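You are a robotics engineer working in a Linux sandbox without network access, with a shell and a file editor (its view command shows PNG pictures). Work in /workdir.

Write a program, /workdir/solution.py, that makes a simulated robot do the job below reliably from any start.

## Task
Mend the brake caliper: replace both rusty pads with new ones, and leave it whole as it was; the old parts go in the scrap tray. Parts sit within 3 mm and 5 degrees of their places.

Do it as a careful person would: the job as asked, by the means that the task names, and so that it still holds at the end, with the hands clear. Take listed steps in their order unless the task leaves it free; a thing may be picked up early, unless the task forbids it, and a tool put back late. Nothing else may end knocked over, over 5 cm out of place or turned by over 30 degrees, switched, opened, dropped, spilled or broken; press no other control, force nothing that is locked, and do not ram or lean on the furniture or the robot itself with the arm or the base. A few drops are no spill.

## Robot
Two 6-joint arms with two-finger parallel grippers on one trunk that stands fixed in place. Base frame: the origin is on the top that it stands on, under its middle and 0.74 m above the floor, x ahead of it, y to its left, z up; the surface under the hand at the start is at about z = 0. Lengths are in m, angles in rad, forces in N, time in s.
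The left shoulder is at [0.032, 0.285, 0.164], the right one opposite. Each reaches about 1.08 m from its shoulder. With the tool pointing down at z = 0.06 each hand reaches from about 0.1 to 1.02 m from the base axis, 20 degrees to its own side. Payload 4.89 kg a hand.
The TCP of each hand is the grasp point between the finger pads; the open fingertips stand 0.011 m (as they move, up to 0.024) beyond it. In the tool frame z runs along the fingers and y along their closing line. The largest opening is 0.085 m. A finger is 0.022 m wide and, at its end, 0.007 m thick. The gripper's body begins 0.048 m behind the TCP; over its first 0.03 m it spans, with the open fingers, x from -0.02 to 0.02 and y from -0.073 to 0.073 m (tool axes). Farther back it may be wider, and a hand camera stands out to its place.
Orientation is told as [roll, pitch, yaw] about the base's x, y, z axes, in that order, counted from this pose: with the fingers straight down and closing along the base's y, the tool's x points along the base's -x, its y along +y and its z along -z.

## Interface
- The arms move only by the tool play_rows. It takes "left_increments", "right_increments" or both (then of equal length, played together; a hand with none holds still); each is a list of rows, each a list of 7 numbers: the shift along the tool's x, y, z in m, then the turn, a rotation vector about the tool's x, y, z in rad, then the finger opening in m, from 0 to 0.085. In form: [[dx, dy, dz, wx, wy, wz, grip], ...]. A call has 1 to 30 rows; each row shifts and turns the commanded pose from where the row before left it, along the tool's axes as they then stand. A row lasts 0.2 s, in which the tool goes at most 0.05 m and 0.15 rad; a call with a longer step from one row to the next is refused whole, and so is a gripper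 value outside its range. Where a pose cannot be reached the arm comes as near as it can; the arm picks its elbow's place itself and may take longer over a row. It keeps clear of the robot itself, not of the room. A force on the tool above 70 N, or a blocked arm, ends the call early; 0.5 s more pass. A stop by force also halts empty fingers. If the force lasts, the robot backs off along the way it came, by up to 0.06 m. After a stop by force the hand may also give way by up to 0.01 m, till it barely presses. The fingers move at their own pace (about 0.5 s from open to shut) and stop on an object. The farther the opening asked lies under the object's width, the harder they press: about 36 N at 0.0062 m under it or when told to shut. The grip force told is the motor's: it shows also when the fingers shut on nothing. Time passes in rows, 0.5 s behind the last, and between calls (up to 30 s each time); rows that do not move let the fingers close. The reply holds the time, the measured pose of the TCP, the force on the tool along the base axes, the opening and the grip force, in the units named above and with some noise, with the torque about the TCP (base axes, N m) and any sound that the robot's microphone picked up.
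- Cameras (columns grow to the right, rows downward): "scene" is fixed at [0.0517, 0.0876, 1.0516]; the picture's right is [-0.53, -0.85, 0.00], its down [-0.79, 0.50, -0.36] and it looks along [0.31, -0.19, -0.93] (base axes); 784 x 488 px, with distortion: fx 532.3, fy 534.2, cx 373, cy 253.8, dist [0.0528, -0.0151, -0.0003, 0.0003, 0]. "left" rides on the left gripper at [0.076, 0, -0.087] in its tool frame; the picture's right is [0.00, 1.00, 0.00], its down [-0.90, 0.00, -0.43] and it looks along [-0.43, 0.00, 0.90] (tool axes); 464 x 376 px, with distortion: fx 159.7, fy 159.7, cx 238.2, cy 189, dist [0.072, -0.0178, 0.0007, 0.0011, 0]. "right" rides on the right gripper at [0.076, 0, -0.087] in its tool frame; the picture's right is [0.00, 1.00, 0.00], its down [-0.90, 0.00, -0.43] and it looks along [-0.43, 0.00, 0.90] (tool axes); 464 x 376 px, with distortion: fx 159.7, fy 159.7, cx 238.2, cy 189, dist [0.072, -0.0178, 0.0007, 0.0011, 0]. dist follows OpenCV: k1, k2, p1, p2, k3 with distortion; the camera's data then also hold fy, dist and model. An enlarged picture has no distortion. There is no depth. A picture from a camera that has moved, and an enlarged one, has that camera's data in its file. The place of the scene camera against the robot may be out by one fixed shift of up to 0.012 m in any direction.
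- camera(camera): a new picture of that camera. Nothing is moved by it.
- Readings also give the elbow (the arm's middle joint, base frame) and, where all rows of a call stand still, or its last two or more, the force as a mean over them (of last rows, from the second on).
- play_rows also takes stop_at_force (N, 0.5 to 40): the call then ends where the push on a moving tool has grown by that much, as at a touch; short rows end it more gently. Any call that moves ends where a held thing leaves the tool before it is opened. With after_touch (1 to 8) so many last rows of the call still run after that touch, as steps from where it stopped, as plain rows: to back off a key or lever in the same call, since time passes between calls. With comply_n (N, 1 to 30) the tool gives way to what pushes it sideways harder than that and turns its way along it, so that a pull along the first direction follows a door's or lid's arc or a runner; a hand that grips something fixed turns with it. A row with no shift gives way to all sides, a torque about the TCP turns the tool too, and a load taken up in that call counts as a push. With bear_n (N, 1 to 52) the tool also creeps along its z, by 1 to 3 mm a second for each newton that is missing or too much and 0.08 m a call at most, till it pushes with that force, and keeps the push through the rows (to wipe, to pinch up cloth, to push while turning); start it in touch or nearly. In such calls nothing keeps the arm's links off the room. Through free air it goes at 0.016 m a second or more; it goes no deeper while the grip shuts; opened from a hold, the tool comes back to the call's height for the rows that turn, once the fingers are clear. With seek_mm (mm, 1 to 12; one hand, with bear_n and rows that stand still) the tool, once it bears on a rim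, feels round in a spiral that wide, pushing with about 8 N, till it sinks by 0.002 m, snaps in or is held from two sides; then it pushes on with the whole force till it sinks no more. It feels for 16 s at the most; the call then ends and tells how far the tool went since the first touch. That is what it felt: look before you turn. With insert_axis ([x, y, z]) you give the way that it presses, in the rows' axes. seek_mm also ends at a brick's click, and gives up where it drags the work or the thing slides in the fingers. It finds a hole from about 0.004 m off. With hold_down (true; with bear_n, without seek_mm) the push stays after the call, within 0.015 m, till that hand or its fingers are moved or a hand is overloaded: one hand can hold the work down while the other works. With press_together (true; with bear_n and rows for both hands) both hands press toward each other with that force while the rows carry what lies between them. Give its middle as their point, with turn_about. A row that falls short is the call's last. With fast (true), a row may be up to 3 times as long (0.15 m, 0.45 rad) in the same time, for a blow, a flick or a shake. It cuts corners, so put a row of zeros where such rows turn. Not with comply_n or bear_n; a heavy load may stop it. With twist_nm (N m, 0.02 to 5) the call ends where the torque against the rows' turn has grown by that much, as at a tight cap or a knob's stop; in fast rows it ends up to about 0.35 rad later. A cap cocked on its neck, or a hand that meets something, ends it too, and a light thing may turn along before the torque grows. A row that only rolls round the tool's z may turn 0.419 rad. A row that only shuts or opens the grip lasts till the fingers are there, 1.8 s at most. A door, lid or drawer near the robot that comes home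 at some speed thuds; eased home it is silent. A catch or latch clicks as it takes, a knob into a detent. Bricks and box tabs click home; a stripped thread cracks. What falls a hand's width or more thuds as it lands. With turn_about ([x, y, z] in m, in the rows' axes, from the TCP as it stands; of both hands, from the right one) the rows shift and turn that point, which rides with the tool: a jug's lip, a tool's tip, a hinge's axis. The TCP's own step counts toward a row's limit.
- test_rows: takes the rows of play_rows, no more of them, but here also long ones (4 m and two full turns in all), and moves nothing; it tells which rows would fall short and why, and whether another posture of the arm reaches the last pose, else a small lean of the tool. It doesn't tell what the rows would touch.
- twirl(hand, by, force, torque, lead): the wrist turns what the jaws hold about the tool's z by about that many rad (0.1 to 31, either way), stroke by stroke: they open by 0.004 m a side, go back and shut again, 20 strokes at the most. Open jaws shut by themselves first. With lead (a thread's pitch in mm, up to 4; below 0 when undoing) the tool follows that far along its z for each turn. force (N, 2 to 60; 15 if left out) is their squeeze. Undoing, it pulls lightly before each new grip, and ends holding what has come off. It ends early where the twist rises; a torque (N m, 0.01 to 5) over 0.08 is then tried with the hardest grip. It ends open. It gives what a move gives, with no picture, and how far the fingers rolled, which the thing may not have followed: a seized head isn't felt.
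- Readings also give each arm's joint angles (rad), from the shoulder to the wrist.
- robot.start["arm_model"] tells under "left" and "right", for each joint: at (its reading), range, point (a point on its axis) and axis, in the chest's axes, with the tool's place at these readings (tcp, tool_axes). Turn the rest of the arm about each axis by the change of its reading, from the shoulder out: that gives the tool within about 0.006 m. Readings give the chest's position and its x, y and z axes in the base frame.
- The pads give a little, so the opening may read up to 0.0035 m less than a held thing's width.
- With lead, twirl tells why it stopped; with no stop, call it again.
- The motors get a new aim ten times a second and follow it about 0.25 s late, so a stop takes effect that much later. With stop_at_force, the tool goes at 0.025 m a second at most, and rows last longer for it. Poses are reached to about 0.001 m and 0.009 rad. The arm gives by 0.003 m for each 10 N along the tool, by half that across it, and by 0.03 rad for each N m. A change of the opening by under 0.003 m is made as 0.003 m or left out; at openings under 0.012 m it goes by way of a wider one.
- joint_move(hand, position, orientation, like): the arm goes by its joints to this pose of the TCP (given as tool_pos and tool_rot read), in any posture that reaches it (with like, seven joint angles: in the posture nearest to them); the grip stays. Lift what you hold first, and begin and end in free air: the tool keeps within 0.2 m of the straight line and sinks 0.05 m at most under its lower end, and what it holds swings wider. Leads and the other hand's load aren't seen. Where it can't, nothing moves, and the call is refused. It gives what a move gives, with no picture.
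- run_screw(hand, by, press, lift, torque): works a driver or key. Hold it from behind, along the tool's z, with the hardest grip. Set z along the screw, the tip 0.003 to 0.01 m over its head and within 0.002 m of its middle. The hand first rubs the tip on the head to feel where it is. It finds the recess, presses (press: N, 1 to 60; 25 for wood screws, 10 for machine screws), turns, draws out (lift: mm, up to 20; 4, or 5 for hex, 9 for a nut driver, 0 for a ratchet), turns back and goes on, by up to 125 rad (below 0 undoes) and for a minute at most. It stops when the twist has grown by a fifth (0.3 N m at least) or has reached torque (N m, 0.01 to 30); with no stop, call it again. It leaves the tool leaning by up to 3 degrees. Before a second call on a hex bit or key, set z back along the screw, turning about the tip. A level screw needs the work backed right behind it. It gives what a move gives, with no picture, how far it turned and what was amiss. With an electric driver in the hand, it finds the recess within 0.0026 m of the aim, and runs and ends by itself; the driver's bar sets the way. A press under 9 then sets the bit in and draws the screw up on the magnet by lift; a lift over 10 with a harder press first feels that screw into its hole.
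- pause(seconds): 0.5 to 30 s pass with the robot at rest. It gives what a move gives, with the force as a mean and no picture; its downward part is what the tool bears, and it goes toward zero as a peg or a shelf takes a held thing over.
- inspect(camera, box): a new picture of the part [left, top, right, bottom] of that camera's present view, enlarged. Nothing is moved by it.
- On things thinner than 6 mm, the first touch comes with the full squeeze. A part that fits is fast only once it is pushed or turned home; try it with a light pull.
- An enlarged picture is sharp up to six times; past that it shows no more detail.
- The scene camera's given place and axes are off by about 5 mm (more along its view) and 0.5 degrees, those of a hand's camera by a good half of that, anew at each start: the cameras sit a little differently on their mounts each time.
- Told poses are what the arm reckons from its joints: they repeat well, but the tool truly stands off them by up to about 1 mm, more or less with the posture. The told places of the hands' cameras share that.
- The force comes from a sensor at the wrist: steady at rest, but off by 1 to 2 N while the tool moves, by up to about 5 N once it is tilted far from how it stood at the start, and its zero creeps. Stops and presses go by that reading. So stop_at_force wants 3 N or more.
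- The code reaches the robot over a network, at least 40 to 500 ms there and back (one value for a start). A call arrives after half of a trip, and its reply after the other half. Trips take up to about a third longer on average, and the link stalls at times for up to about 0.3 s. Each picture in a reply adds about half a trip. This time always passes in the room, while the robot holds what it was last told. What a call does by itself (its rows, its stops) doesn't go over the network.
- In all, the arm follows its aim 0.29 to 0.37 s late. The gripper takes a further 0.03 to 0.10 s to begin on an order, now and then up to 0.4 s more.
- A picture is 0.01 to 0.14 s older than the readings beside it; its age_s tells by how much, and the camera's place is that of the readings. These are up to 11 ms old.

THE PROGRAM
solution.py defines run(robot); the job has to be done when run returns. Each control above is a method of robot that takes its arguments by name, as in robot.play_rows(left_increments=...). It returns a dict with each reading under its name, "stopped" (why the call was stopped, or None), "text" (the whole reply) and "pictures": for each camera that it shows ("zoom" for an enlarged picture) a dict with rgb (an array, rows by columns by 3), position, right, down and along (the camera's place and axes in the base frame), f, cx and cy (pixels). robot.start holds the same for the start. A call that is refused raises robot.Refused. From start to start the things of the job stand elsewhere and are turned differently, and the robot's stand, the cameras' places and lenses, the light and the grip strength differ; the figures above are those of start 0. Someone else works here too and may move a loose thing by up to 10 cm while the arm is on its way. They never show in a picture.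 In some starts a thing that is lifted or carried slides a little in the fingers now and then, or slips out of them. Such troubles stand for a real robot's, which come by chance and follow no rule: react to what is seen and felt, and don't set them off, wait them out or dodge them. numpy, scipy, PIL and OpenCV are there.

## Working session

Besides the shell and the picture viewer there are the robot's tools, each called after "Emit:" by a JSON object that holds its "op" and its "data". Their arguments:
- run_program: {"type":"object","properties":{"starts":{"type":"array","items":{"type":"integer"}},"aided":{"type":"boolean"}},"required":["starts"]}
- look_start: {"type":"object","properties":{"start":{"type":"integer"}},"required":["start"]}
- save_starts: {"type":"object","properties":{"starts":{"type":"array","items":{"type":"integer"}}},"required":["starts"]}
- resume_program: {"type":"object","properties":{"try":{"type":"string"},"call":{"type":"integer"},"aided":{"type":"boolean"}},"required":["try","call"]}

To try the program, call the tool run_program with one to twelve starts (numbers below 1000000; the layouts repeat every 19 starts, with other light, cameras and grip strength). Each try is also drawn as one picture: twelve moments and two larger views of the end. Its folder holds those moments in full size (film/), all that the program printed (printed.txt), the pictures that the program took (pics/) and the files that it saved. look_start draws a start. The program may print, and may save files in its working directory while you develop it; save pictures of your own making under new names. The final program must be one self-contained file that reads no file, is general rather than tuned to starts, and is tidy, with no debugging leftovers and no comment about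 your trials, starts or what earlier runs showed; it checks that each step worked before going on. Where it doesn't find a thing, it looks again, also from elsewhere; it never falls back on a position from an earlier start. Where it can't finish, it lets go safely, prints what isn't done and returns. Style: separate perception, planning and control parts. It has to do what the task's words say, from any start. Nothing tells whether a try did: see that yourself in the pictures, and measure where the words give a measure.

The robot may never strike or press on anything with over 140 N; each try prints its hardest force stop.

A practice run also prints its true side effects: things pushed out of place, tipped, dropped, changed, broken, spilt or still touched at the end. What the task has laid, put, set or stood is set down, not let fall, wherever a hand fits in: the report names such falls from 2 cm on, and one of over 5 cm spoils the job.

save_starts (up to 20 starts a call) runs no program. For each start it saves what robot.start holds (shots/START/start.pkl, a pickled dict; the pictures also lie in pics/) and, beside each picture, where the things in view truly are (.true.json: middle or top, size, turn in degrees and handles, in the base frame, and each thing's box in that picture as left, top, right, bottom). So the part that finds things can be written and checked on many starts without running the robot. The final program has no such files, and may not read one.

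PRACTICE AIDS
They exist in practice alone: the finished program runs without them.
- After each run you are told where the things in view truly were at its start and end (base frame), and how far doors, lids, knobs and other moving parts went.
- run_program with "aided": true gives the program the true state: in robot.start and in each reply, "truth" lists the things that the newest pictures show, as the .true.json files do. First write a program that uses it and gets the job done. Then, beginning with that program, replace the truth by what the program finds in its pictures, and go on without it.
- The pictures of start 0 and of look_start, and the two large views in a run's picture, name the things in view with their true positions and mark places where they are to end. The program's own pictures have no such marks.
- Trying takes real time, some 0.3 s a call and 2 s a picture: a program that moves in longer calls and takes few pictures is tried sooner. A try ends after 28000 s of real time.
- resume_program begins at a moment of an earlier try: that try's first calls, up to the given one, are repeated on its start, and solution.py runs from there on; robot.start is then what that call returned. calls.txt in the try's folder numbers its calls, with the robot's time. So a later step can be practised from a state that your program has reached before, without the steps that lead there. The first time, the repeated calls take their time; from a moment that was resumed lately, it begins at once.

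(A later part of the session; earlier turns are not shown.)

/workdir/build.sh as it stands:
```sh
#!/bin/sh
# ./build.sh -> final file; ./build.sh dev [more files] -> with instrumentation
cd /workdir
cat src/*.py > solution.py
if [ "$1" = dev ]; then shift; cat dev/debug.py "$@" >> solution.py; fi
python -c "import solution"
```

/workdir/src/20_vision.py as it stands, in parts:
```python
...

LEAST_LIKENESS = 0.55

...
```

View /tmp/m.png

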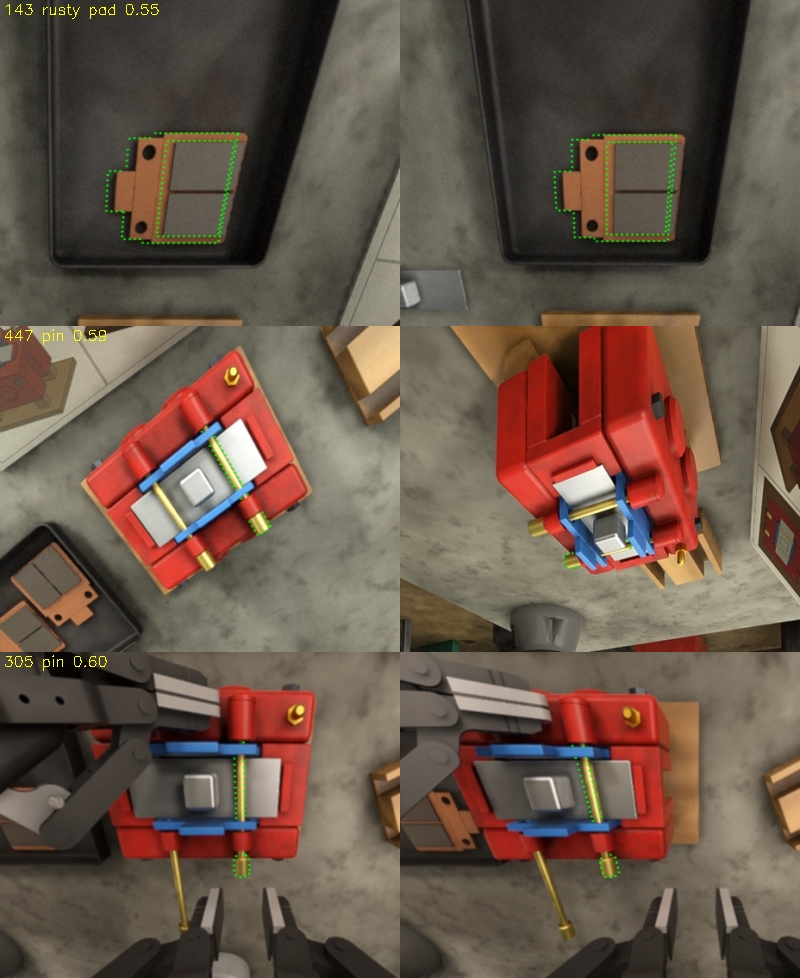

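```bash
cd /workdir && grep -HE "REJECT (pin|new|anti|rusty|caliper|pad|scrap)" runs/0[23]*_start*/log.txt | awk '{split($6,a,"/"); k=$4" "$5; v[k]=v[k]" "a[1]"("substr($1,6,3)")"} END{for(k in v) print k":"v[k]}' | cut -c1-420; for k in caliper pad scrap new anti-rattle rusty pin; do echo -n "$k: "; grep -hE " fit $k " runs/03[4568]_start*/log.txt | awk '{split($5,a,"/"); print a[1]}' | sort -n | head -6 | tr '\n' ' '; echo; done; grep -h " mount " runs/03[4568]_start*/log.txt | sed 's/.*\] \[\([^]]*\)\] \[.*/\1/' | tr ' ' '\n' | sort -n | uniq -c | tr '\n' ' '
```

```text
scrap v1: 0.24(035) 0.25(035) 0.15(035) 0.15(035)
rusty v2: 0.35(024) 0.28(034) 0.20(038)
rusty v3: 0.54(038)
anti-rattle v2: 0.00(036)
pad v1: 0.22(027) 0.23(027) 0.23(027) 0.23(027)
caliper v1: 0.24(027) 0.23(027) 0.38(027) 0.22(027) 0.26(027) 0.21(027) 0.26(027) 0.22(027) 0.26(027)
pin v2: 0.16(026) 0.19(029) 0.20(029) 0.15(029) 0.19(029)
caliper: 0.69 0.69 0.70 0.70 0.71 0.72 
pad: 0.71 0.74 0.77 0.77 0.79 0.79 
scrap: 0.71 0.72 0.78 0.79 0.82 0.82 
new: 0.75 0.75 0.79 0.80 0.80 0.81 
anti-rattle: 0.70 0.72 0.79 0.79 0.80 0.80 
rusty: 0.55 0.57 0.63 0.63 0.65 0.66 
pin: 0.59 0.60 0.62 0.63 0.63 0.63 
     46 0.7      63 0.8      87 0.9     100 1 
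```

```bash
cd /workdir && sed -i 's/^LEAST_LIKENESS = 0.55/LEAST_LIKENESS = 0.5   # a fit that explains less of the pictures is taken for no find/' src/20_vision.py && ./build.sh && cp solution.py bak/s039_final.py; awk 'length>100' solution.py; wc -l solution.py; grep -nE "open\(|truth|pickle|imwrite|import |start [0-9]|TODO|debug" solution.py
```

```text
2023 solution.py
12:import collections
13:import contextlib
14:import functools
15:import itertools
17:import cv2
18:import numpy as np
19:from scipy.spatial import ConvexHull
20:from scipy.spatial.transform import Rotation
```

Emit:
{"op": "run_program", "data": {"starts": [600,601,602,603,604,605,606,607,608,609], "aided": false}}

```text
start 600: the program ran to its end; ended at 850 s after 433 calls; force stops 0; side effects: none; picture: runs/039_start600/film.png
truly, at the start (base frame, m): new blue pad middle [0.348, -0.238, 0.054], turned -62.0 degrees; new blue pad middle [0.296, -0.265, 0.054], turned 118.0 degrees; anti-rattle plate middle [0.33, -0.01, 0.123], turned -90.0 degrees; retaining pin middle [0.324, 0.016, 0.119], turned -90.0 degrees; retaining pin middle [0.324, -0.036, 0.119], turned -90.0 degrees; rusty pad middle [0.353, -0.01, 0.096], turned -90.0 degrees; rusty pad middle [0.307, -0.01, 0.096], turned 90.0 degrees; scrap tray inside top [0.315, 0.245, 0.004], turned -90.0 degrees; leaflet middle [0.583, -0.031, 0.133], turned -91.0 degrees; firing order chart middle [0.911, -0.01, 0.133], turned 90.0 degrees; four-piston caliper middle [0.33, -0.01, 0.065], turned -90.0 degrees; scrap tray middle [0.315, 0.245, 0.014], turned -90.0 degrees; pad stand middle [0.322, -0.252, 0.017], turned -62.0 degrees
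truly, at the end (base frame, m): new blue pad middle [0.349, -0.01, 0.096], turned -90.0 degrees; new blue pad middle [0.313, -0.01, 0.096], turned 90.0 degrees; anti-rattle plate middle [0.331, -0.009, 0.123], turned -90.0 degrees; retaining pin middle [0.325, 0.016, 0.12], turned -90.0 degrees; retaining pin middle [0.325, -0.036, 0.12], turned -90.0 degrees; rusty pad middle [0.348, 0.284, 0.012], turned -3.0 degrees; rusty pad middle [0.285, 0.221, 0.008], turned -180.0 degrees; scrap tray inside top [0.315, 0.245, 0.004], turned -90.0 degrees; leaflet middle [0.583, -0.031, 0.133], turned -91.0 degrees
find: caliper
find: pad stand
find: scrap tray
survey: caliper
draw: pin
draw: pin
lay aside: anti-rattle plate
scrap: rusty pad
scrap: rusty pad
seat: new pad
seat: new pad
seat: new pad
seat: anti-rattle plate
push home: pin
push home: pin
review: caliper
The caliper is mended.

start 601: the program ran to its end; ended at 775 s after 406 calls; force stops 0; side effects: none; picture: runs/039_start601/film.png
truly, at the start (base frame, m): new blue pad middle [0.463, -0.339, 0.054], turned -123.0 degrees; new blue pad middle [0.414, -0.307, 0.054], turned 57.0 degrees; anti-rattle plate middle [0.38, -0.06, 0.123], turned -90.0 degrees; retaining pin middle [0.374, -0.034, 0.119], turned -90.0 degrees; retaining pin middle [0.374, -0.086, 0.119], turned -90.0 degrees; rusty pad middle [0.403, -0.06, 0.096], turned -90.0 degrees; rusty pad middle [0.357, -0.06, 0.096], turned 90.0 degrees; scrap tray inside top [0.365, 0.195, 0.004], turned -90.0 degrees; leaflet middle [0.64, -0.084, 0.133], turned -92.0 degrees; pad stand middle [0.439, -0.323, 0.017], turned -123.0 degrees; four-piston caliper middle [0.38, -0.06, 0.065], turned -90.0 degrees; scrap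 tray middle [0.365, 0.195, 0.014], turned -90.0 degrees
truly, at the end (base frame, m): new blue pad middle [0.398, -0.06, 0.096], turned -90.0 degrees; new blue pad middle [0.362, -0.06, 0.096], turned 90.0 degrees; anti-rattle plate middle [0.38, -0.059, 0.123], turned -90.0 degrees; retaining pin middle [0.374, -0.034, 0.12], turned -90.0 degrees; retaining pin middle [0.374, -0.086, 0.12], turned -90.0 degrees; rusty pad middle [0.36, 0.249, 0.008], turned -90.0 degrees; rusty pad middle [0.362, 0.147, 0.008], turned 90.0 degrees; scrap tray inside top [0.365, 0.195, 0.004], turned -90.0 degrees; leaflet middle [0.64, -0.084, 0.133], turned -92.0 degrees; pad stand middle [0.438, -0.323, 0.017], turned -123.0 degrees
find: caliper
find: pad stand
find: scrap tray
survey: caliper
draw: pin
draw: pin
lay aside: anti-rattle plate
scrap: rusty pad
scrap: rusty pad
seat: new pad
seat: new pad
seat: anti-rattle plate
push home: pin
push home: pin
review: caliper
The caliper is mended.

start 602: the program ran to its end; ended at 1345 s after 622 calls; force stops 0; side effects: none; picture: runs/039_start602/film.png
truly, at the start (base frame, m): new blue pad middle [0.308, -0.295, 0.054], turned -113.0 degrees; new blue pad middle [0.254, -0.272, 0.054], turned 67.0 degrees; anti-rattle plate middle [0.33, -0.06, 0.123], turned -90.0 degrees; retaining pin middle [0.324, -0.034, 0.119], turned -90.0 degrees; retaining pin middle [0.324, -0.086, 0.119], turned -90.0 degrees; rusty pad middle [0.353, -0.06, 0.096], turned -90.0 degrees; rusty pad middle [0.307, -0.06, 0.096], turned 90.0 degrees; scrap tray inside top [0.315, 0.195, 0.004], turned -90.0 degrees; leaflet middle [0.556, -0.068, 0.133], turned -87.0 degrees; four-piston caliper middle [0.33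, -0.06, 0.065], turned -90.0 degrees; scrap tray middle [0.315, 0.195, 0.014], turned -90.0 degrees
truly, at the end (base frame, m): new blue pad middle [0.358, -0.061, 0.096], turned -88.0 degrees; new blue pad middle [0.322, -0.062, 0.096], turned 92.0 degrees; anti-rattle plate middle [0.34, -0.061, 0.123], turned -88.0 degrees; retaining pin middle [0.333, -0.035, 0.12], turned -87.0 degrees; retaining pin middle [0.335, -0.087, 0.12], turned -88.0 degrees; rusty pad middle [0.285, 0.226, 0.008], turned 1.0 degrees; rusty pad middle [0.348, 0.162, 0.008], turned 180.0 degrees; scrap tray inside top [0.315, 0.195, 0.004], turned -90.0 degrees; leaflet middle [0.556, -0.068, 0.133], turned -87.0 degrees
find: caliper
find: pad stand
find: scrap tray
survey: caliper
draw: pin
draw: pin
draw: pin
lay aside: anti-rattle plate
scrap: rusty pad
scrap: rusty pad
seat: new pad
seat: new pad
seat: anti-rattle plate
  the fingers did not get hold of the anti-rattle plate
seat: anti-rattle plate
  the anti-rattle plate is not where it was expected
find: anti-rattle plate
seat: anti-rattle plate
push home: pin
  the pin has not gone home
push home: pin
  the pin has not gone home
push home: pin
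  the pin has not gone home
push home: pin
push home: pin
review: caliper
The caliper is mended.

start 603: the program ran to its end; ended at 862 s after 392 calls; force stops 0; side effects: none; picture: runs/039_start603/film.png
truly, at the start (base frame, m): new blue pad middle [0.381, -0.176, 0.054], turned -85.0 degrees; new blue pad middle [0.323, -0.181, 0.054], turned 95.0 degrees; anti-rattle plate middle [0.38, 0.04, 0.123], turned -90.0 degrees; retaining pin middle [0.374, 0.066, 0.119], turned -90.0 degrees; retaining pin middle [0.374, 0.014, 0.119], turned -90.0 degrees; rusty pad middle [0.403, 0.04, 0.096], turned -90.0 degrees; rusty pad middle [0.357, 0.04, 0.096], turned 90.0 degrees; scrap tray inside top [0.365, 0.295, 0.004], turned -90.0 degrees; leaflet middle [0.614, -0.029, 0.133], turned -80.0 degrees; pad stand middle [0.352, -0.178, 0.017], turned -85.0 degrees; scrap tray middle [0.365, 0.295, 0.014], turned -90.0 degrees; four-piston caliper middle [0.38, 0.04, 0.065], turned -90.0 degrees
truly, at the end (base frame, m): new blue pad middle [0.399, 0.041, 0.096], turned -90.0 degrees; new blue pad middle [0.363, 0.04, 0.096], turned 90.0 degrees; anti-rattle plate middle [0.38, 0.041, 0.123], turned -90.0 degrees; retaining pin middle [0.375, 0.066, 0.12], turned -90.0 degrees; retaining pin middle [0.375, 0.014, 0.12], turned -90.0 degrees; rusty pad middle [0.396, 0.261, 0.012], turned 0.0 degrees; rusty pad middle [0.365, 0.337, 0.008], turned 180.0 degrees; scrap tray inside top [0.365, 0.295, 0.004], turned -90.0 degrees; leaflet middle [0.614, -0.029, 0.133], turned -80.0 degrees; scrap tray middle [0.365, 0.295, 0.014], turned -90.0 degrees
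find: caliper
find: pad stand
find: scrap tray
survey: caliper
draw: pin
draw: pin
lay aside: anti-rattle plate
scrap: rusty pad
scrap: rusty pad
seat: new pad
seat: new pad
seat: anti-rattle plate
push home: pin
push home: pin
review: caliper
The caliper is mended.

start 604: the program ran to its end; ended at 751 s after 390 calls; force stops 0; side effects: none; picture: runs/039_start604/film.png
truly, at the start (base frame, m): new blue pad middle [0.409, -0.28, 0.054], turned -86.0 degrees; new blue pad middle [0.351, -0.284, 0.054], turned 94.0 degrees; anti-rattle plate middle [0.38, -0.06, 0.123], turned -90.0 degrees; retaining pin middle [0.374, -0.034, 0.119], turned -90.0 degrees; retaining pin middle [0.374, -0.086, 0.119], turned -90.0 degrees; rusty pad middle [0.403, -0.06, 0.096], turned -90.0 degrees; rusty pad middle [0.357, -0.06, 0.096], turned 90.0 degrees; scrap tray inside top [0.365, 0.195, 0.004], turned -90.0 degrees; four-piston caliper middle [0.38, -0.06, 0.065], turned -90.0 degrees; leaflet middle [0.588, -0.117, 0.133], turned -96.0 degrees; pad stand middle [0.38, -0.282, 0.017], turned -86.0 degrees; scrap tray middle [0.365, 0.195, 0.014], turned -90.0 degrees
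truly, at the end (base frame, m): new blue pad middle [0.399, -0.059, 0.096], turned -90.0 degrees; new blue pad middle [0.363, -0.06, 0.096], turned 90.0 degrees; anti-rattle plate middle [0.381, -0.059, 0.123], turned -90.0 degrees; retaining pin middle [0.375, -0.034, 0.12], turned -90.0 degrees; retaining pin middle [0.375, -0.085, 0.12], turned -90.0 degrees; rusty pad middle [0.397, 0.233, 0.008], turned 0.0 degrees; rusty pad middle [0.369, 0.144, 0.008], turned 90.0 degrees; scrap tray inside top [0.365, 0.195, 0.004], turned -90.0 degrees; leaflet middle [0.588, -0.117, 0.133], turned -96.0 degrees; pad stand middle [0.38, -0.282, 0.017], turned -86.0 degrees
find: caliper
find: pad stand
find: scrap tray
survey: caliper
draw: pin
draw: pin
lay aside: anti-rattle plate
scrap: rusty pad
scrap: rusty pad
seat: new pad
seat: new pad
seat: anti-rattle plate
push home: pin
push home: pin
review: caliper
The caliper is mended.

start 605: the program ran to its end; ended at 909 s after 409 calls; force stops 0; side effects: none; picture: runs/039_start605/film.png
truly, at the start (base frame, m): new blue pad middle [0.281, -0.298, 0.054], turned -64.0 degrees; new blue pad middle [0.229, -0.323, 0.054], turned 116.0 degrees; anti-rattle plate middle [0.28, -0.06, 0.123], turned -90.0 degrees; retaining pin middle [0.274, -0.034, 0.119], turned -90.0 degrees; retaining pin middle [0.274, -0.086, 0.119], turned -90.0 degrees; rusty pad middle [0.303, -0.06, 0.096], turned -90.0 degrees; rusty pad middle [0.257, -0.06, 0.096], turned 90.0 degrees; scrap tray inside top [0.265, 0.195, 0.004], turned -90.0 degrees; leaflet middle [0.545, -0.095, 0.133], turned -93.0 degrees; four-piston caliper middle [0.28, -0.06, 0.065], turned -90.0 degrees; firing order chart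 middle [0.861, -0.06, 0.133], turned 90.0 degrees; pad stand middle [0.255, -0.311, 0.017], turned -64.0 degrees; scrap tray middle [0.265, 0.195, 0.014], turned -90.0 degrees
truly, at the end (base frame, m): new blue pad middle [0.299, -0.059, 0.096], turned -90.0 degrees; new blue pad middle [0.263, -0.061, 0.096], turned 90.0 degrees; anti-rattle plate middle [0.281, -0.06, 0.123], turned -90.0 degrees; retaining pin middle [0.275, -0.034, 0.12], turned -90.0 degrees; retaining pin middle [0.275, -0.086, 0.12], turned -90.0 degrees; rusty pad middle [0.297, 0.225, 0.01], turned 0.0 degrees; rusty pad middle [0.237, 0.168, 0.008], turned 180.0 degrees; scrap tray inside top [0.265, 0.195, 0.004], turned -90.0 degrees; leaflet middle [0.545, -0.095, 0.133], turned -93.0 degrees
find: caliper
find: pad stand
find: scrap tray
survey: caliper
draw: pin
draw: pin
lay aside: anti-rattle plate
scrap: rusty pad
scrap: rusty pad
seat: new pad
seat: new pad
seat: anti-rattle plate
push home: pin
push home: pin
review: caliper
The caliper is mended.

start 606: the program ran to its end; ended at 843 s after 404 calls; force stops 0; side effects: none; picture: runs/039_start606/film.png
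truly, at the start (base frame, m): new blue pad middle [0.374, -0.296, 0.054], turned -92.0 degrees; new blue pad middle [0.316, -0.294, 0.054], turned 88.0 degrees; anti-rattle plate middle [0.33, -0.06, 0.123], turned -90.0 degrees; retaining pin middle [0.324, -0.034, 0.119], turned -90.0 degrees; retaining pin middle [0.324, -0.086, 0.119], turned -90.0 degrees; rusty pad middle [0.353, -0.06, 0.096], turned -90.0 degrees; rusty pad middle [0.307, -0.06, 0.096], turned 90.0 degrees; scrap tray inside top [0.315, 0.195, 0.004], turned -90.0 degrees; leaflet middle [0.616, -0.071, 0.133], turned -88.0 degrees; pad stand middle [0.345, -0.295, 0.017], turned -92.0 degrees; four-piston caliper middle [0.33, -0.06, 0.065], turned -90.0 degrees; scrap tray middle [0.315, 0.195, 0.014], turned -90.0 degrees
truly, at the end (base frame, m): new blue pad middle [0.349, -0.06, 0.096], turned -90.0 degrees; new blue pad middle [0.313, -0.06, 0.096], turned 90.0 degrees; anti-rattle plate middle [0.33, -0.06, 0.123], turned -90.0 degrees; retaining pin middle [0.325, -0.033, 0.12], turned -90.0 degrees; retaining pin middle [0.325, -0.085, 0.12], turned -90.0 degrees; rusty pad middle [0.349, 0.236, 0.012], turned -2.0 degrees; rusty pad middle [0.286, 0.166, 0.008], turned -180.0 degrees; scrap tray inside top [0.315, 0.195, 0.004], turned -90.0 degrees; leaflet middle [0.616, -0.071, 0.133], turned -88.0 degrees; pad stand middle [0.344, -0.295, 0.017], turned -92.0 degrees
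find: caliper
find: pad stand
find: scrap tray
survey: caliper
draw: pin
draw: pin
lay aside: anti-rattle plate
scrap: rusty pad
scrap: rusty pad
seat: new pad
seat: new pad
seat: anti-rattle plate
push home: pin
push home: pin
review: caliper
The caliper is mended.

start 607: the program ran to its end; ended at 847 s after 395 calls; force stops 0; side effects: none; picture: runs/039_start607/film.png
truly, at the start (base frame, m): new blue pad middle [0.325, -0.182, 0.054], turned -126.0 degrees; new blue pad middle [0.278, -0.148, 0.054], turned 54.0 degrees; anti-rattle plate middle [0.38, 0.04, 0.123], turned -90.0 degrees; retaining pin middle [0.374, 0.066, 0.119], turned -90.0 degrees; retaining pin middle [0.374, 0.014, 0.119], turned -90.0 degrees; rusty pad middle [0.403, 0.04, 0.096], turned -90.0 degrees; rusty pad middle [0.357, 0.04, 0.096], turned 90.0 degrees; scrap tray inside top [0.365, 0.295, 0.004], turned -90.0 degrees; leaflet middle [0.609, 0.14, 0.133], turned -99.0 degrees; pad stand middle [0.301, -0.165, 0.017], turned -126.0 degrees; four-piston caliper middle [0.38, 0.04, 0.065], turned -90.0 degrees; scrap tray middle [0.365, 0.295, 0.014], turned -90.0 degrees
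truly, at the end (base frame, m): new blue pad middle [0.399, 0.04, 0.096], turned -90.0 degrees; new blue pad middle [0.363, 0.041, 0.096], turned 90.0 degrees; anti-rattle plate middle [0.381, 0.041, 0.123], turned -90.0 degrees; retaining pin middle [0.375, 0.066, 0.12], turned -90.0 degrees; retaining pin middle [0.375, 0.014, 0.12], turned -90.0 degrees; rusty pad middle [0.395, 0.333, 0.012], turned -2.0 degrees; rusty pad middle [0.335, 0.268, 0.008], turned -180.0 degrees; scrap tray inside top [0.365, 0.295, 0.004], turned -90.0 degrees; leaflet middle [0.609, 0.14, 0.133], turned -99.0 degrees; scrap tray middle [0.365, 0.295, 0.014], turned -90.0 degrees
find: caliper
find: pad stand
find: scrap tray
survey: caliper
draw: pin
draw: pin
lay aside: anti-rattle plate
scrap: rusty pad
scrap: rusty pad
seat: new pad
seat: new pad
seat: anti-rattle plate
push home: pin
push home: pin
review: caliper
The caliper is mended.

start 608: the program ran to its end; ended at 1301 s after 632 calls; force stops 0; side effects: none; picture: runs/039_start608/film.png
truly, at the start (base frame, m): new blue pad middle [0.224, -0.282, 0.054], turned -126.0 degrees; new blue pad middle [0.177, -0.247, 0.054], turned 54.0 degrees; anti-rattle plate middle [0.33, -0.01, 0.123], turned -90.0 degrees; retaining pin middle [0.324, 0.016, 0.119], turned -90.0 degrees; retaining pin middle [0.324, -0.036, 0.119], turned -90.0 degrees; rusty pad middle [0.353, -0.01, 0.096], turned -90.0 degrees; rusty pad middle [0.307, -0.01, 0.096], turned 90.0 degrees; scrap tray inside top [0.315, 0.245, 0.004], turned -90.0 degrees; leaflet middle [0.583, 0.084, 0.133], turned -91.0 degrees; four-piston caliper middle [0.33, -0.01, 0.065], turned -90.0 degrees; scrap tray middle [0.315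, 0.245, 0.014], turned -90.0 degrees
truly, at the end (base frame, m): new blue pad middle [0.224, -0.282, 0.054], turned -126.0 degrees; new blue pad middle [0.14, 0.128, 0.008], turned 90.0 degrees; anti-rattle plate middle [0.36, -0.209, 0.011], turned 0.0 degrees; retaining pin middle [0.248, 0.018, 0.115], turned -92.0 degrees; retaining pin middle [0.247, -0.036, 0.115], turned -90.0 degrees; rusty pad middle [0.347, 0.286, 0.012], turned 0.0 degrees; rusty pad middle [0.286, 0.22, 0.008], turned -180.0 degrees; scrap tray inside top [0.315, 0.245, 0.004], turned -90.0 degrees; leaflet middle [0.583, 0.084, 0.133], turned -91.0 degrees
find: caliper
find: pad stand
find: scrap tray
survey: caliper
draw: pin
draw: pin
lay aside: anti-rattle plate
scrap: rusty pad
scrap: rusty pad
seat: new pad
  the right arm stopped in row 15 (right hand): the held thing left the tool; the commanded pose is now the measured one
find: new pad
seat: new pad
  the fingers did not get hold of the new pad
seat: new pad
  the new pad does not go in
seat: new pad
  the new pad does not go in
seat: new pad
  the new pad does not go in
seat: new pad
  the new pad does not go in
seat: new pad
  the new pad does not go in
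seat: new pad
  the new pad does not go in
seat: new pad
  the new pad does not go in
seat: new pad
  the new pad does not go in
Not done: one anti-rattle plate is not in its place.
Not done: one pin is not in its place.
Not done: one pin is not in its place.
Not done: one new pad is not in its place.
Not done: one new pad is not in its place.
The job could not be finished and checked.

start 609: the program ran to its end; ended at 892 s after 437 calls; force stops 0; side effects: none; picture: runs/039_start609/film.png
truly, at the start (base frame, m): new blue pad middle [0.304, -0.315, 0.054], turned -73.0 degrees; new blue pad middle [0.249, -0.332, 0.054], turned 107.0 degrees; anti-rattle plate middle [0.33, -0.06, 0.123], turned -90.0 degrees; retaining pin middle [0.324, -0.034, 0.119], turned -90.0 degrees; retaining pin middle [0.324, -0.086, 0.119], turned -90.0 degrees; rusty pad middle [0.353, -0.06, 0.096], turned -90.0 degrees; rusty pad middle [0.307, -0.06, 0.096], turned 90.0 degrees; scrap tray inside top [0.315, 0.195, 0.004], turned -90.0 degrees; leaflet middle [0.559, 0.016, 0.133], turned -100.0 degrees; four-piston caliper middle [0.33, -0.06, 0.065], turned -90.0 degrees; scrap tray middle [0.315, 0.195, 0.014], turned -90.0 degrees; pad stand middle [0.277, -0.324, 0.017], turned -73.0 degrees; firing order chart middle [0.911, -0.06, 0.133], turned 90.0 degrees
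truly, at the end (base frame, m): new blue pad middle [0.349, -0.061, 0.096], turned -90.0 degrees; new blue pad middle [0.313, -0.06, 0.096], turned 90.0 degrees; anti-rattle plate middle [0.33, -0.06, 0.123], turned -90.0 degrees; retaining pin middle [0.325, -0.034, 0.12], turned -91.0 degrees; retaining pin middle [0.325, -0.086, 0.12], turned -90.0 degrees; rusty pad middle [0.286, 0.228, 0.011], turned 0.0 degrees; rusty pad middle [0.347, 0.164, 0.008], turned 180.0 degrees; scrap tray inside top [0.315, 0.195, 0.004], turned -90.0 degrees; leaflet middle [0.559, 0.016, 0.133], turned -100.0 degrees
find: caliper
find: pad stand
find: scrap tray
survey: caliper
draw: pin
draw: pin
  the right arm stopped in row 10 (right hand): the held thing left the tool; the commanded pose is now the measured one
draw: pin
draw: pin
lay aside: anti-rattle plate
scrap: rusty pad
scrap: rusty pad
seat: new pad
seat: new pad
  the new pad has shifted in the fingers
seat: new pad
seat: anti-rattle plate
push home: pin
push home: pin
review: caliper
The caliper is mended.
```

```bash
cd /workdir && ls runs/039_start608 runs/039_start608/pics | head -150; cat runs/039_start608/printed.txt; wc -l src/*
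```

```text
runs/039_start608:
calls.txt
film
film.png
pics
printed.txt
solution.py

runs/039_start608/pics:
000_left.json
000_left.png
000_right.json
000_right.png
000_scene.json
000_scene.png
004_zoom.json
004_zoom.png
005_zoom.json
005_zoom.png
008_zoom.json
008_zoom.png
009_zoom.json
009_zoom.png
013_zoom.json
013_zoom.png
015_zoom.json
015_zoom.png
018_zoom.json
018_zoom.png
020_zoom.json
020_zoom.png
023_zoom.json
023_zoom.png
026_zoom.json
026_zoom.png
030_zoom.json
030_zoom.png
033_zoom.json
033_zoom.png
035_zoom.json
035_zoom.png
038_zoom.json
038_zoom.png
041_zoom.json
041_zoom.png
057_zoom.json
057_zoom.png
059_zoom.json
059_zoom.png
079_zoom.json
079_zoom.png
081_zoom.json
081_zoom.png
097_zoom.json
097_zoom.png
100_zoom.json
100_zoom.png
116_zoom.json
116_zoom.png
119_zoom.json
119_zoom.png
127_zoom.json
127_zoom.png
130_zoom.json
130_zoom.png
146_zoom.json
146_zoom.png
149_zoom.json
149_zoom.png
154_zoom.json
154_zoom.png
156_zoom.json
156_zoom.png
167_zoom.json
167_zoom.png
176_zoom.json
176_zoom.png
179_zoom.json
179_zoom.png
182_zoom.json
182_zoom.png
184_zoom.json
184_zoom.png
193_zoom.json
193_zoom.png
203_zoom.json
203_zoom.png
205_zoom.json
205_zoom.png
211_zoom.json
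211_zoom.png
214_zoom.json
214_zoom.png
225_zoom.json
225_zoom.png
227_zoom.json
227_zoom.png
230_zoom.json
230_zoom.png
232_zoom.json
232_zoom.png
240_zoom.json
240_zoom.png
243_zoom.json
243_zoom.png
259_zoom.json
259_zoom.png
262_zoom.json
262_zoom.png
274_zoom.json
274_zoom.png
276_zoom.json
276_zoom.png
295_zoom.json
295_zoom.png
296_zoom.json
296_zoom.png
346_zoom.json
346_zoom.png
347_zoom.json
347_zoom.png
394_zoom.json
394_zoom.png
395_zoom.json
395_zoom.png
443_zoom.json
443_zoom.png
444_zoom.json
444_zoom.png
489_zoom.json
489_zoom.png
490_zoom.json
490_zoom.png
539_zoom.json
539_zoom.png
540_zoom.json
540_zoom.png
587_zoom.json
587_zoom.png
588_zoom.json
588_zoom.png
631_zoom.json
631_zoom.png
632_zoom.json
632_zoom.png
687_zoom.json
687_zoom.png
689_zoom.json
689_zoom.png
find: caliper
find: pad stand
find: scrap tray
survey: caliper
draw: pin
draw: pin
lay aside: anti-rattle plate
scrap: rusty pad
scrap: rusty pad
seat: new pad
  the right arm stopped in row 15 (right hand): the held thing left the tool; the commanded pose is now the measured one
find: new pad
seat: new pad
  the fingers did not get hold of the new pad
seat: new pad
  the new pad does not go in
seat: new pad
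  the new pad does not go in
seat: new pad
  the new pad does not go in
seat: new pad
  the new pad does not go in
seat: new pad
  the new pad does not go in
seat: new pad
  the new pad does not go in
seat: new pad
  the new pad does not go in
seat: new pad
  the new pad does not go in
Not done: one anti-rattle plate is not in its place.
Not done: one pin is not in its place.
Not done: one pin is not in its place.
Not done: one new pad is not in its place.
Not done: one new pad is not in its place.
The job could not be finished and checked.
  205 src/10_geometry.py
  103 src/15_shapes.py
  266 src/20_vision.py
  148 src/25_search.py
  162 src/30_planning.py
  211 src/32_grasps.py
   54 src/34_ways.py
  201 src/40_control.py
   99 src/45_crew.py
  217 src/50_lookout.py
  144 src/55_handler.py
  213 src/60_job.py
 2023 total
```

```bash
cd /workdir && cat src/60_job.py
```

```text
class Job:
    """The steps of the repair.  Each checks its own result, and raises Setback if it fails."""

    TRIES = 10

    def __init__(self, robot):
        self.bench = Bench()
        self.crew = Crew(robot, self.bench)
        self.lookout = Lookout(self.bench, self.crew)
        self.handler = Handler(self.bench, self.crew, self.lookout)
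        self.uncalibrated = [self.crew.left, self.crew.right]
        self.tries = collections.Counter()

    def mend(self):
        """Do step after step till a last look finds nothing left to do; False if tries run out."""
        steps = {'find': self.lookout.find, 'survey': self.survey, 'draw': self.draw,
                 'lay aside': self.lay_aside, 'scrap': self.scrap, 'seat': self.seat,
                 'insert': self.insert, 'push home': self.push_home, 'review': self.review}
        while True:
            action, thing = next_step(self.bench) or ('review', self.bench.caliper)
            if self.uncalibrated and action != 'find':
                action, thing = 'survey', self.bench.caliper
            self.tries[action, thing] += 1
            if self.tries[action, thing] > self.TRIES:
                return False
            if action != 'find':
                self.bench.fallen.discard(thing)
            print(f'{action}: {thing.shape.name}')
            if self.attempt(steps[action], thing) and action == 'review':
                if not self.bench.undone():
                    return True

    def attempt(self, step, subject):
        """Do the step, then feel what the hands still hold.  Returns whether the step went well."""
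        done = False
        with tolerating_setbacks():
            step(subject)
            done = True
        for part in filter(self.bench.in_hand, self.bench.parts):
            with tolerating_setbacks():
                self.handler.take_stock(part.support, part)
        return done

    def finish(self):
        """Lay down what a hand still holds, and take both hands clear."""
        for step in (self.lay_aside, self.lay_aside, self.handler.lower):
            for part in filter(self.bench.in_hand, self.bench.parts):
                self.attempt(step, part)
        for arm in self.crew.arms[::-1] * 2:
            self.attempt(self.crew.rest, arm)

    def survey(self, _):
        """Measure the caliper, and with it the mounts of the cameras on the hands."""
        while self.uncalibrated:
            self.lookout.calibrate(self.uncalibrated[0])
            self.uncalibrated.pop(0)

    def review(self, _):
        """Look once more at every part."""
        for pad in self.bench.rusty_pads:
            self.lookout.inspect(pad, self.crew.left)
        self.look_over_caliper()

    def look_over_caliper(self):
        """See with both cameras where each part in the caliper sits."""
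        bench, crew = self.bench, self.crew
        crew.post_watch(crew.left)
        self.lookout.inspect(bench.caliper, crew.right)
        for part in bench.held_by(bench.caliper):
            self.lookout.check(part, crew.right, crew.right.aim)

    # ----- the plate and the pads -----

    def lay_aside(self, part):
        """Put the part on the bench."""
        crew = self.crew
        crew.rest(crew.left)
        arm, goal = self.handler.fetch(part, bench_goals(self.bench, part), [crew.right, crew.left])
        self.handler.set_down(arm, part, goal)
        self.lookout.check(part, arm, arm.aim)

    def scrap(self, pad):
        """Lay the pad in the tray, as that stands when the hand has got there."""
        arm, _ = self.handler.fetch(pad, tray_goals(self.bench, pad), self.crew.arms)
        self.lookout.inspect(self.bench.tray, arm)
        arm, goal = self.handler.fetch(pad, tray_goals(self.bench, pad), self.crew.arms)
        self.handler.set_down(arm, pad, goal)
        self.lookout.inspect(pad, arm)

    def present(self, part, arms):
        """Bring the part before a free seat, and see how it lies in the fingers.  Returns the arm
        and the seat's pose."""
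        caliper = self.bench.caliper
        before = caliper.pose
        arm, goal = self.handler.fetch(part, seat_goals(self.bench, part), arms)
        seat, first = inverse(before) @ goal.rest, way_in(part.shape)[0]
        self.crew.travel(arm, caliper.pose @ seat @ first @ inverse(part.place))
        if part.shape is not PIN:
            self.crew.post_watch(self.crew.other(arm))
        held = part.place
        self.lookout.check(part, arm, arm.aim, caliper)
        slip, swing = apart(inverse(held), inverse(part.place))
        if slip > 8 * MM or swing > 10:
            raise Setback(f'the {part.shape.name} has shifted in the fingers')
        arm.settle(caliper.pose @ seat @ first @ inverse(part.place))
        return arm, caliper.pose @ seat

    def seat(self, part):
        """Put a new pad or the plate into the caliper."""
        crew = self.crew
        if part.support is not crew.left:
            crew.post_watch(crew.left)
        arm, seat = self.present(part, [crew.right, crew.left])
        self.feed(arm, part, seat)
        arm.slide(shifted(arm.aim, (seat - part.pose)[2, 3] * Z - 0.01 * Z), 1.5 * MM, touch=7)
        self.handler.leave(arm, part, seat)

    def feed(self, arm, part, seat):
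        """Lead the part along its way in.  Where it runs against something, try a little to the
        side; if that is no use, take it out again."""
        tools = [seat @ place @ inverse(part.place) for place in way_in(part.shape)]
        axes = seat[:3, :3] @ turn(Y, -90 * (part.shape is PIN))
        for index, tool in enumerate(tools[1:]):
            if not arm.feel_way(tool, axes):
                for passed in tools[index::-1]:
                    arm.slide(passed, touch=15)
                raise Setback(f'the {part.shape.name} does not go in')

    # ----- the pins -----

    def draw(self, pin):
        """Pull the pin back till it is clear of the pads, and leave it in its boss.  A pin that
        is too tight for a plain pull is rocked out till the fingers can get before its head."""
        out = self.bench.drawn(pin)
        if out > PIN_NECK:
            self.shove_pin(pin, PIN_FORK, PIN_DRAWN)
            return
        with self.pinching(pin) as (arm, seat):
            if self.tries['draw', pin] > 1:
                arm.wriggle(seat, PIN_NECK + 0.012 - out)
            else:
                arm.haul(seat @ pose(-PIN_DRAWN * X) @ inverse(pin.place))

    def insert(self, pin):
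        """Put a pin that has come out back into a boss."""
        arms = [self.crew.right]
        _, goal = self.handler.fetch(pin, seat_goals(self.bench, pin), arms)
        self.crew.hold_caliper(inverse(self.bench.caliper.pose) @ goal.rest)
        arm, seat = self.present(pin, arms)
        self.feed(arm, pin, seat)
        with tolerating_setbacks():
            arm.haul(seat @ pose((0.008 - PIN_DRAWN) * X) @ inverse(pin.place))
        self.handler.leave(arm, pin, levelled(pin, seat))

    def push_home(self, pin):
        """Thread the pin through the pads, and press its head against the boss."""
        if self.bench.drawn(pin) > PIN_THREADED:
            with self.pinching(pin) as (arm, seat):
                arm.haul(seat @ pose(-PIN_GUIDED * X) @ inverse(pin.place))
                arm.centre_in_play(Z)
                arm.haul(shifted(arm.pose, (stand_out(pin, seat) - 2 * MM) * seat[:3, 0]))
        self.shove_pin(pin, PIN_PRESS, -1.2 * MM)
        if not self.bench.is_done(pin):
            self.look_over_caliper()
            raise Setback('the pin has not gone home')

    def secure(self, pin):
        """Have the caliper held for work on a pin in its boss.  Returns that boss's seat."""
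        boss = self.bench.boss_of(pin)
        if boss is None:
            raise Setback('the pin is not in its boss')
        self.crew.hold_caliper(boss)
        return boss

    @contextlib.contextmanager
    def pinching(self, pin):
        """Hold the pin level in a boss for a while; gives the arm and the seat's pose.  The head
        may slip through the fingers meanwhile, so a look tells how far the pin has gone."""
        arm, boss = self.crew.right, self.secure(pin)
        if pin.support is not arm:
            self.handler.grip(arm, pin, PIN_GRASP)
        seat = self.bench.caliper.pose @ boss
        with tolerating_setbacks():
            arm.slide(levelled(pin, seat) @ inverse(pin.place), 2 * MM)
            yield arm, seat
        self.handler.leave(arm, pin, levelled(pin, seat))

    def shove_pin(self, pin, fingers, out):
        """Bear on the pin's head with the side of the fingers till it stands out so far."""
        arm, seat = self.crew.right, self.bench.caliper.pose @ self.secure(pin)
        onward = np.sign(stand_out(pin, seat) - out) * seat[:3, 0]
        contact = pose(pin.pose[:3, 3], seat[:3, :3]) @ fingers.pose
        beside = shifted(contact, -4 * MM * onward)
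        self.crew.travel(arm, shifted(beside, HOVER * Z), fingers.opening)
        if arm.slide(beside, touch=5):
            arm.set_opening(fingers.width)
            arm.slide(shifted(contact, 3 * MM * onward), 2 * MM)
            arm.slide(shifted(levelled(pin, seat) @ fingers.pose, 4 * MM * onward), 2 * MM)
            arm.haul(seat @ pose(-out * X) @ fingers.pose)
            arm.slide(shifted(arm.pose, -4 * MM * onward))
            arm.set_opening(fingers.opening)
        arm.slide(shifted(arm.aim, HOVER * Z), 6 * MM)
        self.lookout.check(pin, arm, arm.aim)


def run(robot):
    """Mend the caliper, take the hands clear, and say how it stands."""
    job = Job(robot)
    mended = job.mend()
    job.finish()
    for part in job.bench.undone():
        print(f'Not done: one {part.shape.name} is not in its place.')
    print('The caliper is mended.' if mended else 'The job could not be finished and checked.')
```

```bash
cd /workdir && cat src/55_handler.py
```

```text
class Handler:
    """Takes parts up, passes them from hand to hand, and leaves them again."""

    def __init__(self, bench, crew, lookout):
        self.bench, self.crew, self.lookout = bench, crew, lookout
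        self.failures = collections.Counter()

    def fetch(self, part, goals, arms):
        """Get the part into one of the arms' hands, the first if it can, so that it can go to
        one of the goals.  Returns the arm and that goal."""
        for _ in range(4):
            plan = next(self.direct_plans(part, goals, arms), None)
            if plan is not None:
                arm, grasp, goal = plan
                self.take(arm, part, grasp)
                return arm, goal
            plan = next(self.relay_plans(part, goals, arms[0]), None)
            if plan is None:
                break
            self.hand_over(part, *plan)
        if not self.bench.in_hand(part):
            self.bench.lose(part)
        raise Setback(f'no hand can take the {part.shape.name} to its place')

    def holds(self, arm, part):
        """The grasps with which the arm has the part or could take it, best first."""
        if part.support is arm:
            return [Grasp(inverse(part.place), arm.width, min(arm.width + 0.012, WIDEST), 0)]
        if self.bench.in_hand(part):
            return []
        self.crew.make_way(arm, part.pose)
        grasps = [grasp._replace(cost=grasp.cost + 2 * self.failures[part, grasp.pose.tobytes()])
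                  for grasp in grasps_of(part.shape)]
        return takings(part, grasps, self.bench.obstacles(part), arm.sign)

    def direct_plans(self, part, goals, arms):
        """Ways for one arm alone, best first: the arm, its grasp and the goal."""
        for arm in arms:
            pairs = leavings(self.holds(arm, part), goals, self.bench.obstacles(part), arm.sign)
            for grasp, goal in itertools.islice(pairs, 20):
                if arm.reaches([part.pose @ grasp.pose, goal.pose @ grasp.pose]):
                    yield arm, grasp, goal

    def relay_plans(self, part, goals, last_arm):
        """Ways to hand the part over: the giver, its grasp, its pose for the offer, and the
        taker's grasp."""
        pairs = leavings(grasps_of(part.shape), goals, self.bench.obstacles(part),
                         last_arm.sign)
        lasts = [grasp for grasp, _ in itertools.islice(pairs, 4)]
        for giver, taker in itertools.permutations((self.crew.other(last_arm), last_arm)):
            pairs = relays(part.shape, self.holds(giver, part)[:12], lasts)
            for first, second in itertools.islice(pairs, 8):
                grasps = (first, second) if giver is self.crew.left else (second, first)
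                place = meeting_place(part.shape, *grasps)
                if (giver.reaches([part.pose @ first.pose, place @ first.pose])
                        and taker.reaches([shifted(place, 0.1 * taker.sign * Y) @ second.pose])):
                    yield giver, first, place @ first.pose, second

    def hand_over(self, part, giver, first, offer, second):
        """Take the part with one hand, offer it in the air, and take it over with the other."""
        taker = self.crew.other(giver)
        self.crew.rest(taker)
        self.take(giver, part, first)
        self.crew.travel(giver, offer, role='offer')
        try:
            self.grip(taker, part, second)
            giver.set_opening(first.opening)
            giver.slide(giver.aim @ pose(-HOVER * Z))
        finally:
            giver.role = 'work'
        self.crew.rest(giver)

    def take(self, arm, part, grasp):
        if part.support is not arm:
            self.grip(arm, part, grasp)
            self.lift(arm, part, grasp)

    def grip(self, arm, part, grasp):
        """Come to the part, look at it once more, and shut the fingers on it."""
        hover = pose(-HOVER * Z)
        arm.opening = grasp.opening
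        self.lookout.check(part, arm, part.pose @ grasp.pose @ hover)
        goal = part.pose @ grasp.pose
        arm.slide(goal @ hover)
        if arm.slide(goal @ pose(-5 * MM * Z), touch=5):
            arm.settle(goal @ pose(-5 * MM * Z))
            arm.slide(goal, MM, touch=4)
        if apart(arm.pose, goal)[0] < 3 * MM:
            arm.set_opening(0.0)
            if arm.gripping and abs(arm.width - grasp.width) < 3.5 * MM:
                part.place, part.support = inverse(grasp.pose), arm
                return
            arm.set_opening(grasp.opening)
        arm.slide(goal @ hover)
        self.failures[part, grasp.pose.tobytes()] += 1
        raise Setback(f'the fingers did not get hold of the {part.shape.name}')

    def lift(self, arm, part, grasp):
        """Raise the part straight up till it is clear of what it stood in."""
        skin, others = apply(part.pose, part.shape.skin), self.bench.known(arm)
        rise = next((rise for rise in np.arange(0.02, ABOVE_ALL, 0.01)
                     if gap(skin + rise * Z, others) > 0.012), ABOVE_ALL)
        start = arm.aim
        if not arm.slide(shifted(start, rise * Z), touch=12):
            arm.slide(start, touch=20)
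            self.let_go(arm, part)
            self.failures[part, grasp.pose.tobytes()] += 1
            self.bench.doubt([part, *self.bench.pins])
            raise Setback(f'the {part.shape.name} is caught')

    def set_down(self, arm, part, goal):
        """Carry the part to the goal, lower it till it bears, and leave it there."""
        tool = goal.pose @ inverse(part.place)
        self.crew.travel(arm, shifted(tool, 0.035 * Z))
        arm.slide(shifted(tool, -7 * MM * Z), 1.5 * MM, touch=4)
        self.let_go(arm, part, goal.rest)

    def lower(self, part):
        """Lower a held part straight down onto whatever is there, and leave it."""
        arm = part.support
        arm.slide(shifted(arm.aim, -part.foot * Z), touch=4)
        self.let_go(arm, part)

    def take_stock(self, arm, part):
        """A part that the fingers no longer feel has fallen, and is missing."""
        arm.set_opening(0.0)
        if not arm.gripping:
            self.bench.fallen.add(part)
            self.bench.lose(part)

    def leave(self, arm, part, rest=None):
        """Let go of the part, and see where it has stayed."""
        self.let_go(arm, part, rest)
        self.lookout.check(part, arm, arm.aim)

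    def let_go(self, arm, part, rest=None):
        """Open the fingers and draw them away.  The part stays, or comes to rest as told."""
        self.bench.record(part, part.pose if rest is None else rest)
        arm.gripping = False
        arm.ease()
        arm.set_opening(release(arm.aim, arm.width))
        arm.slide(arm.aim @ pose(-HOVER * Z), 5 * MM)
```

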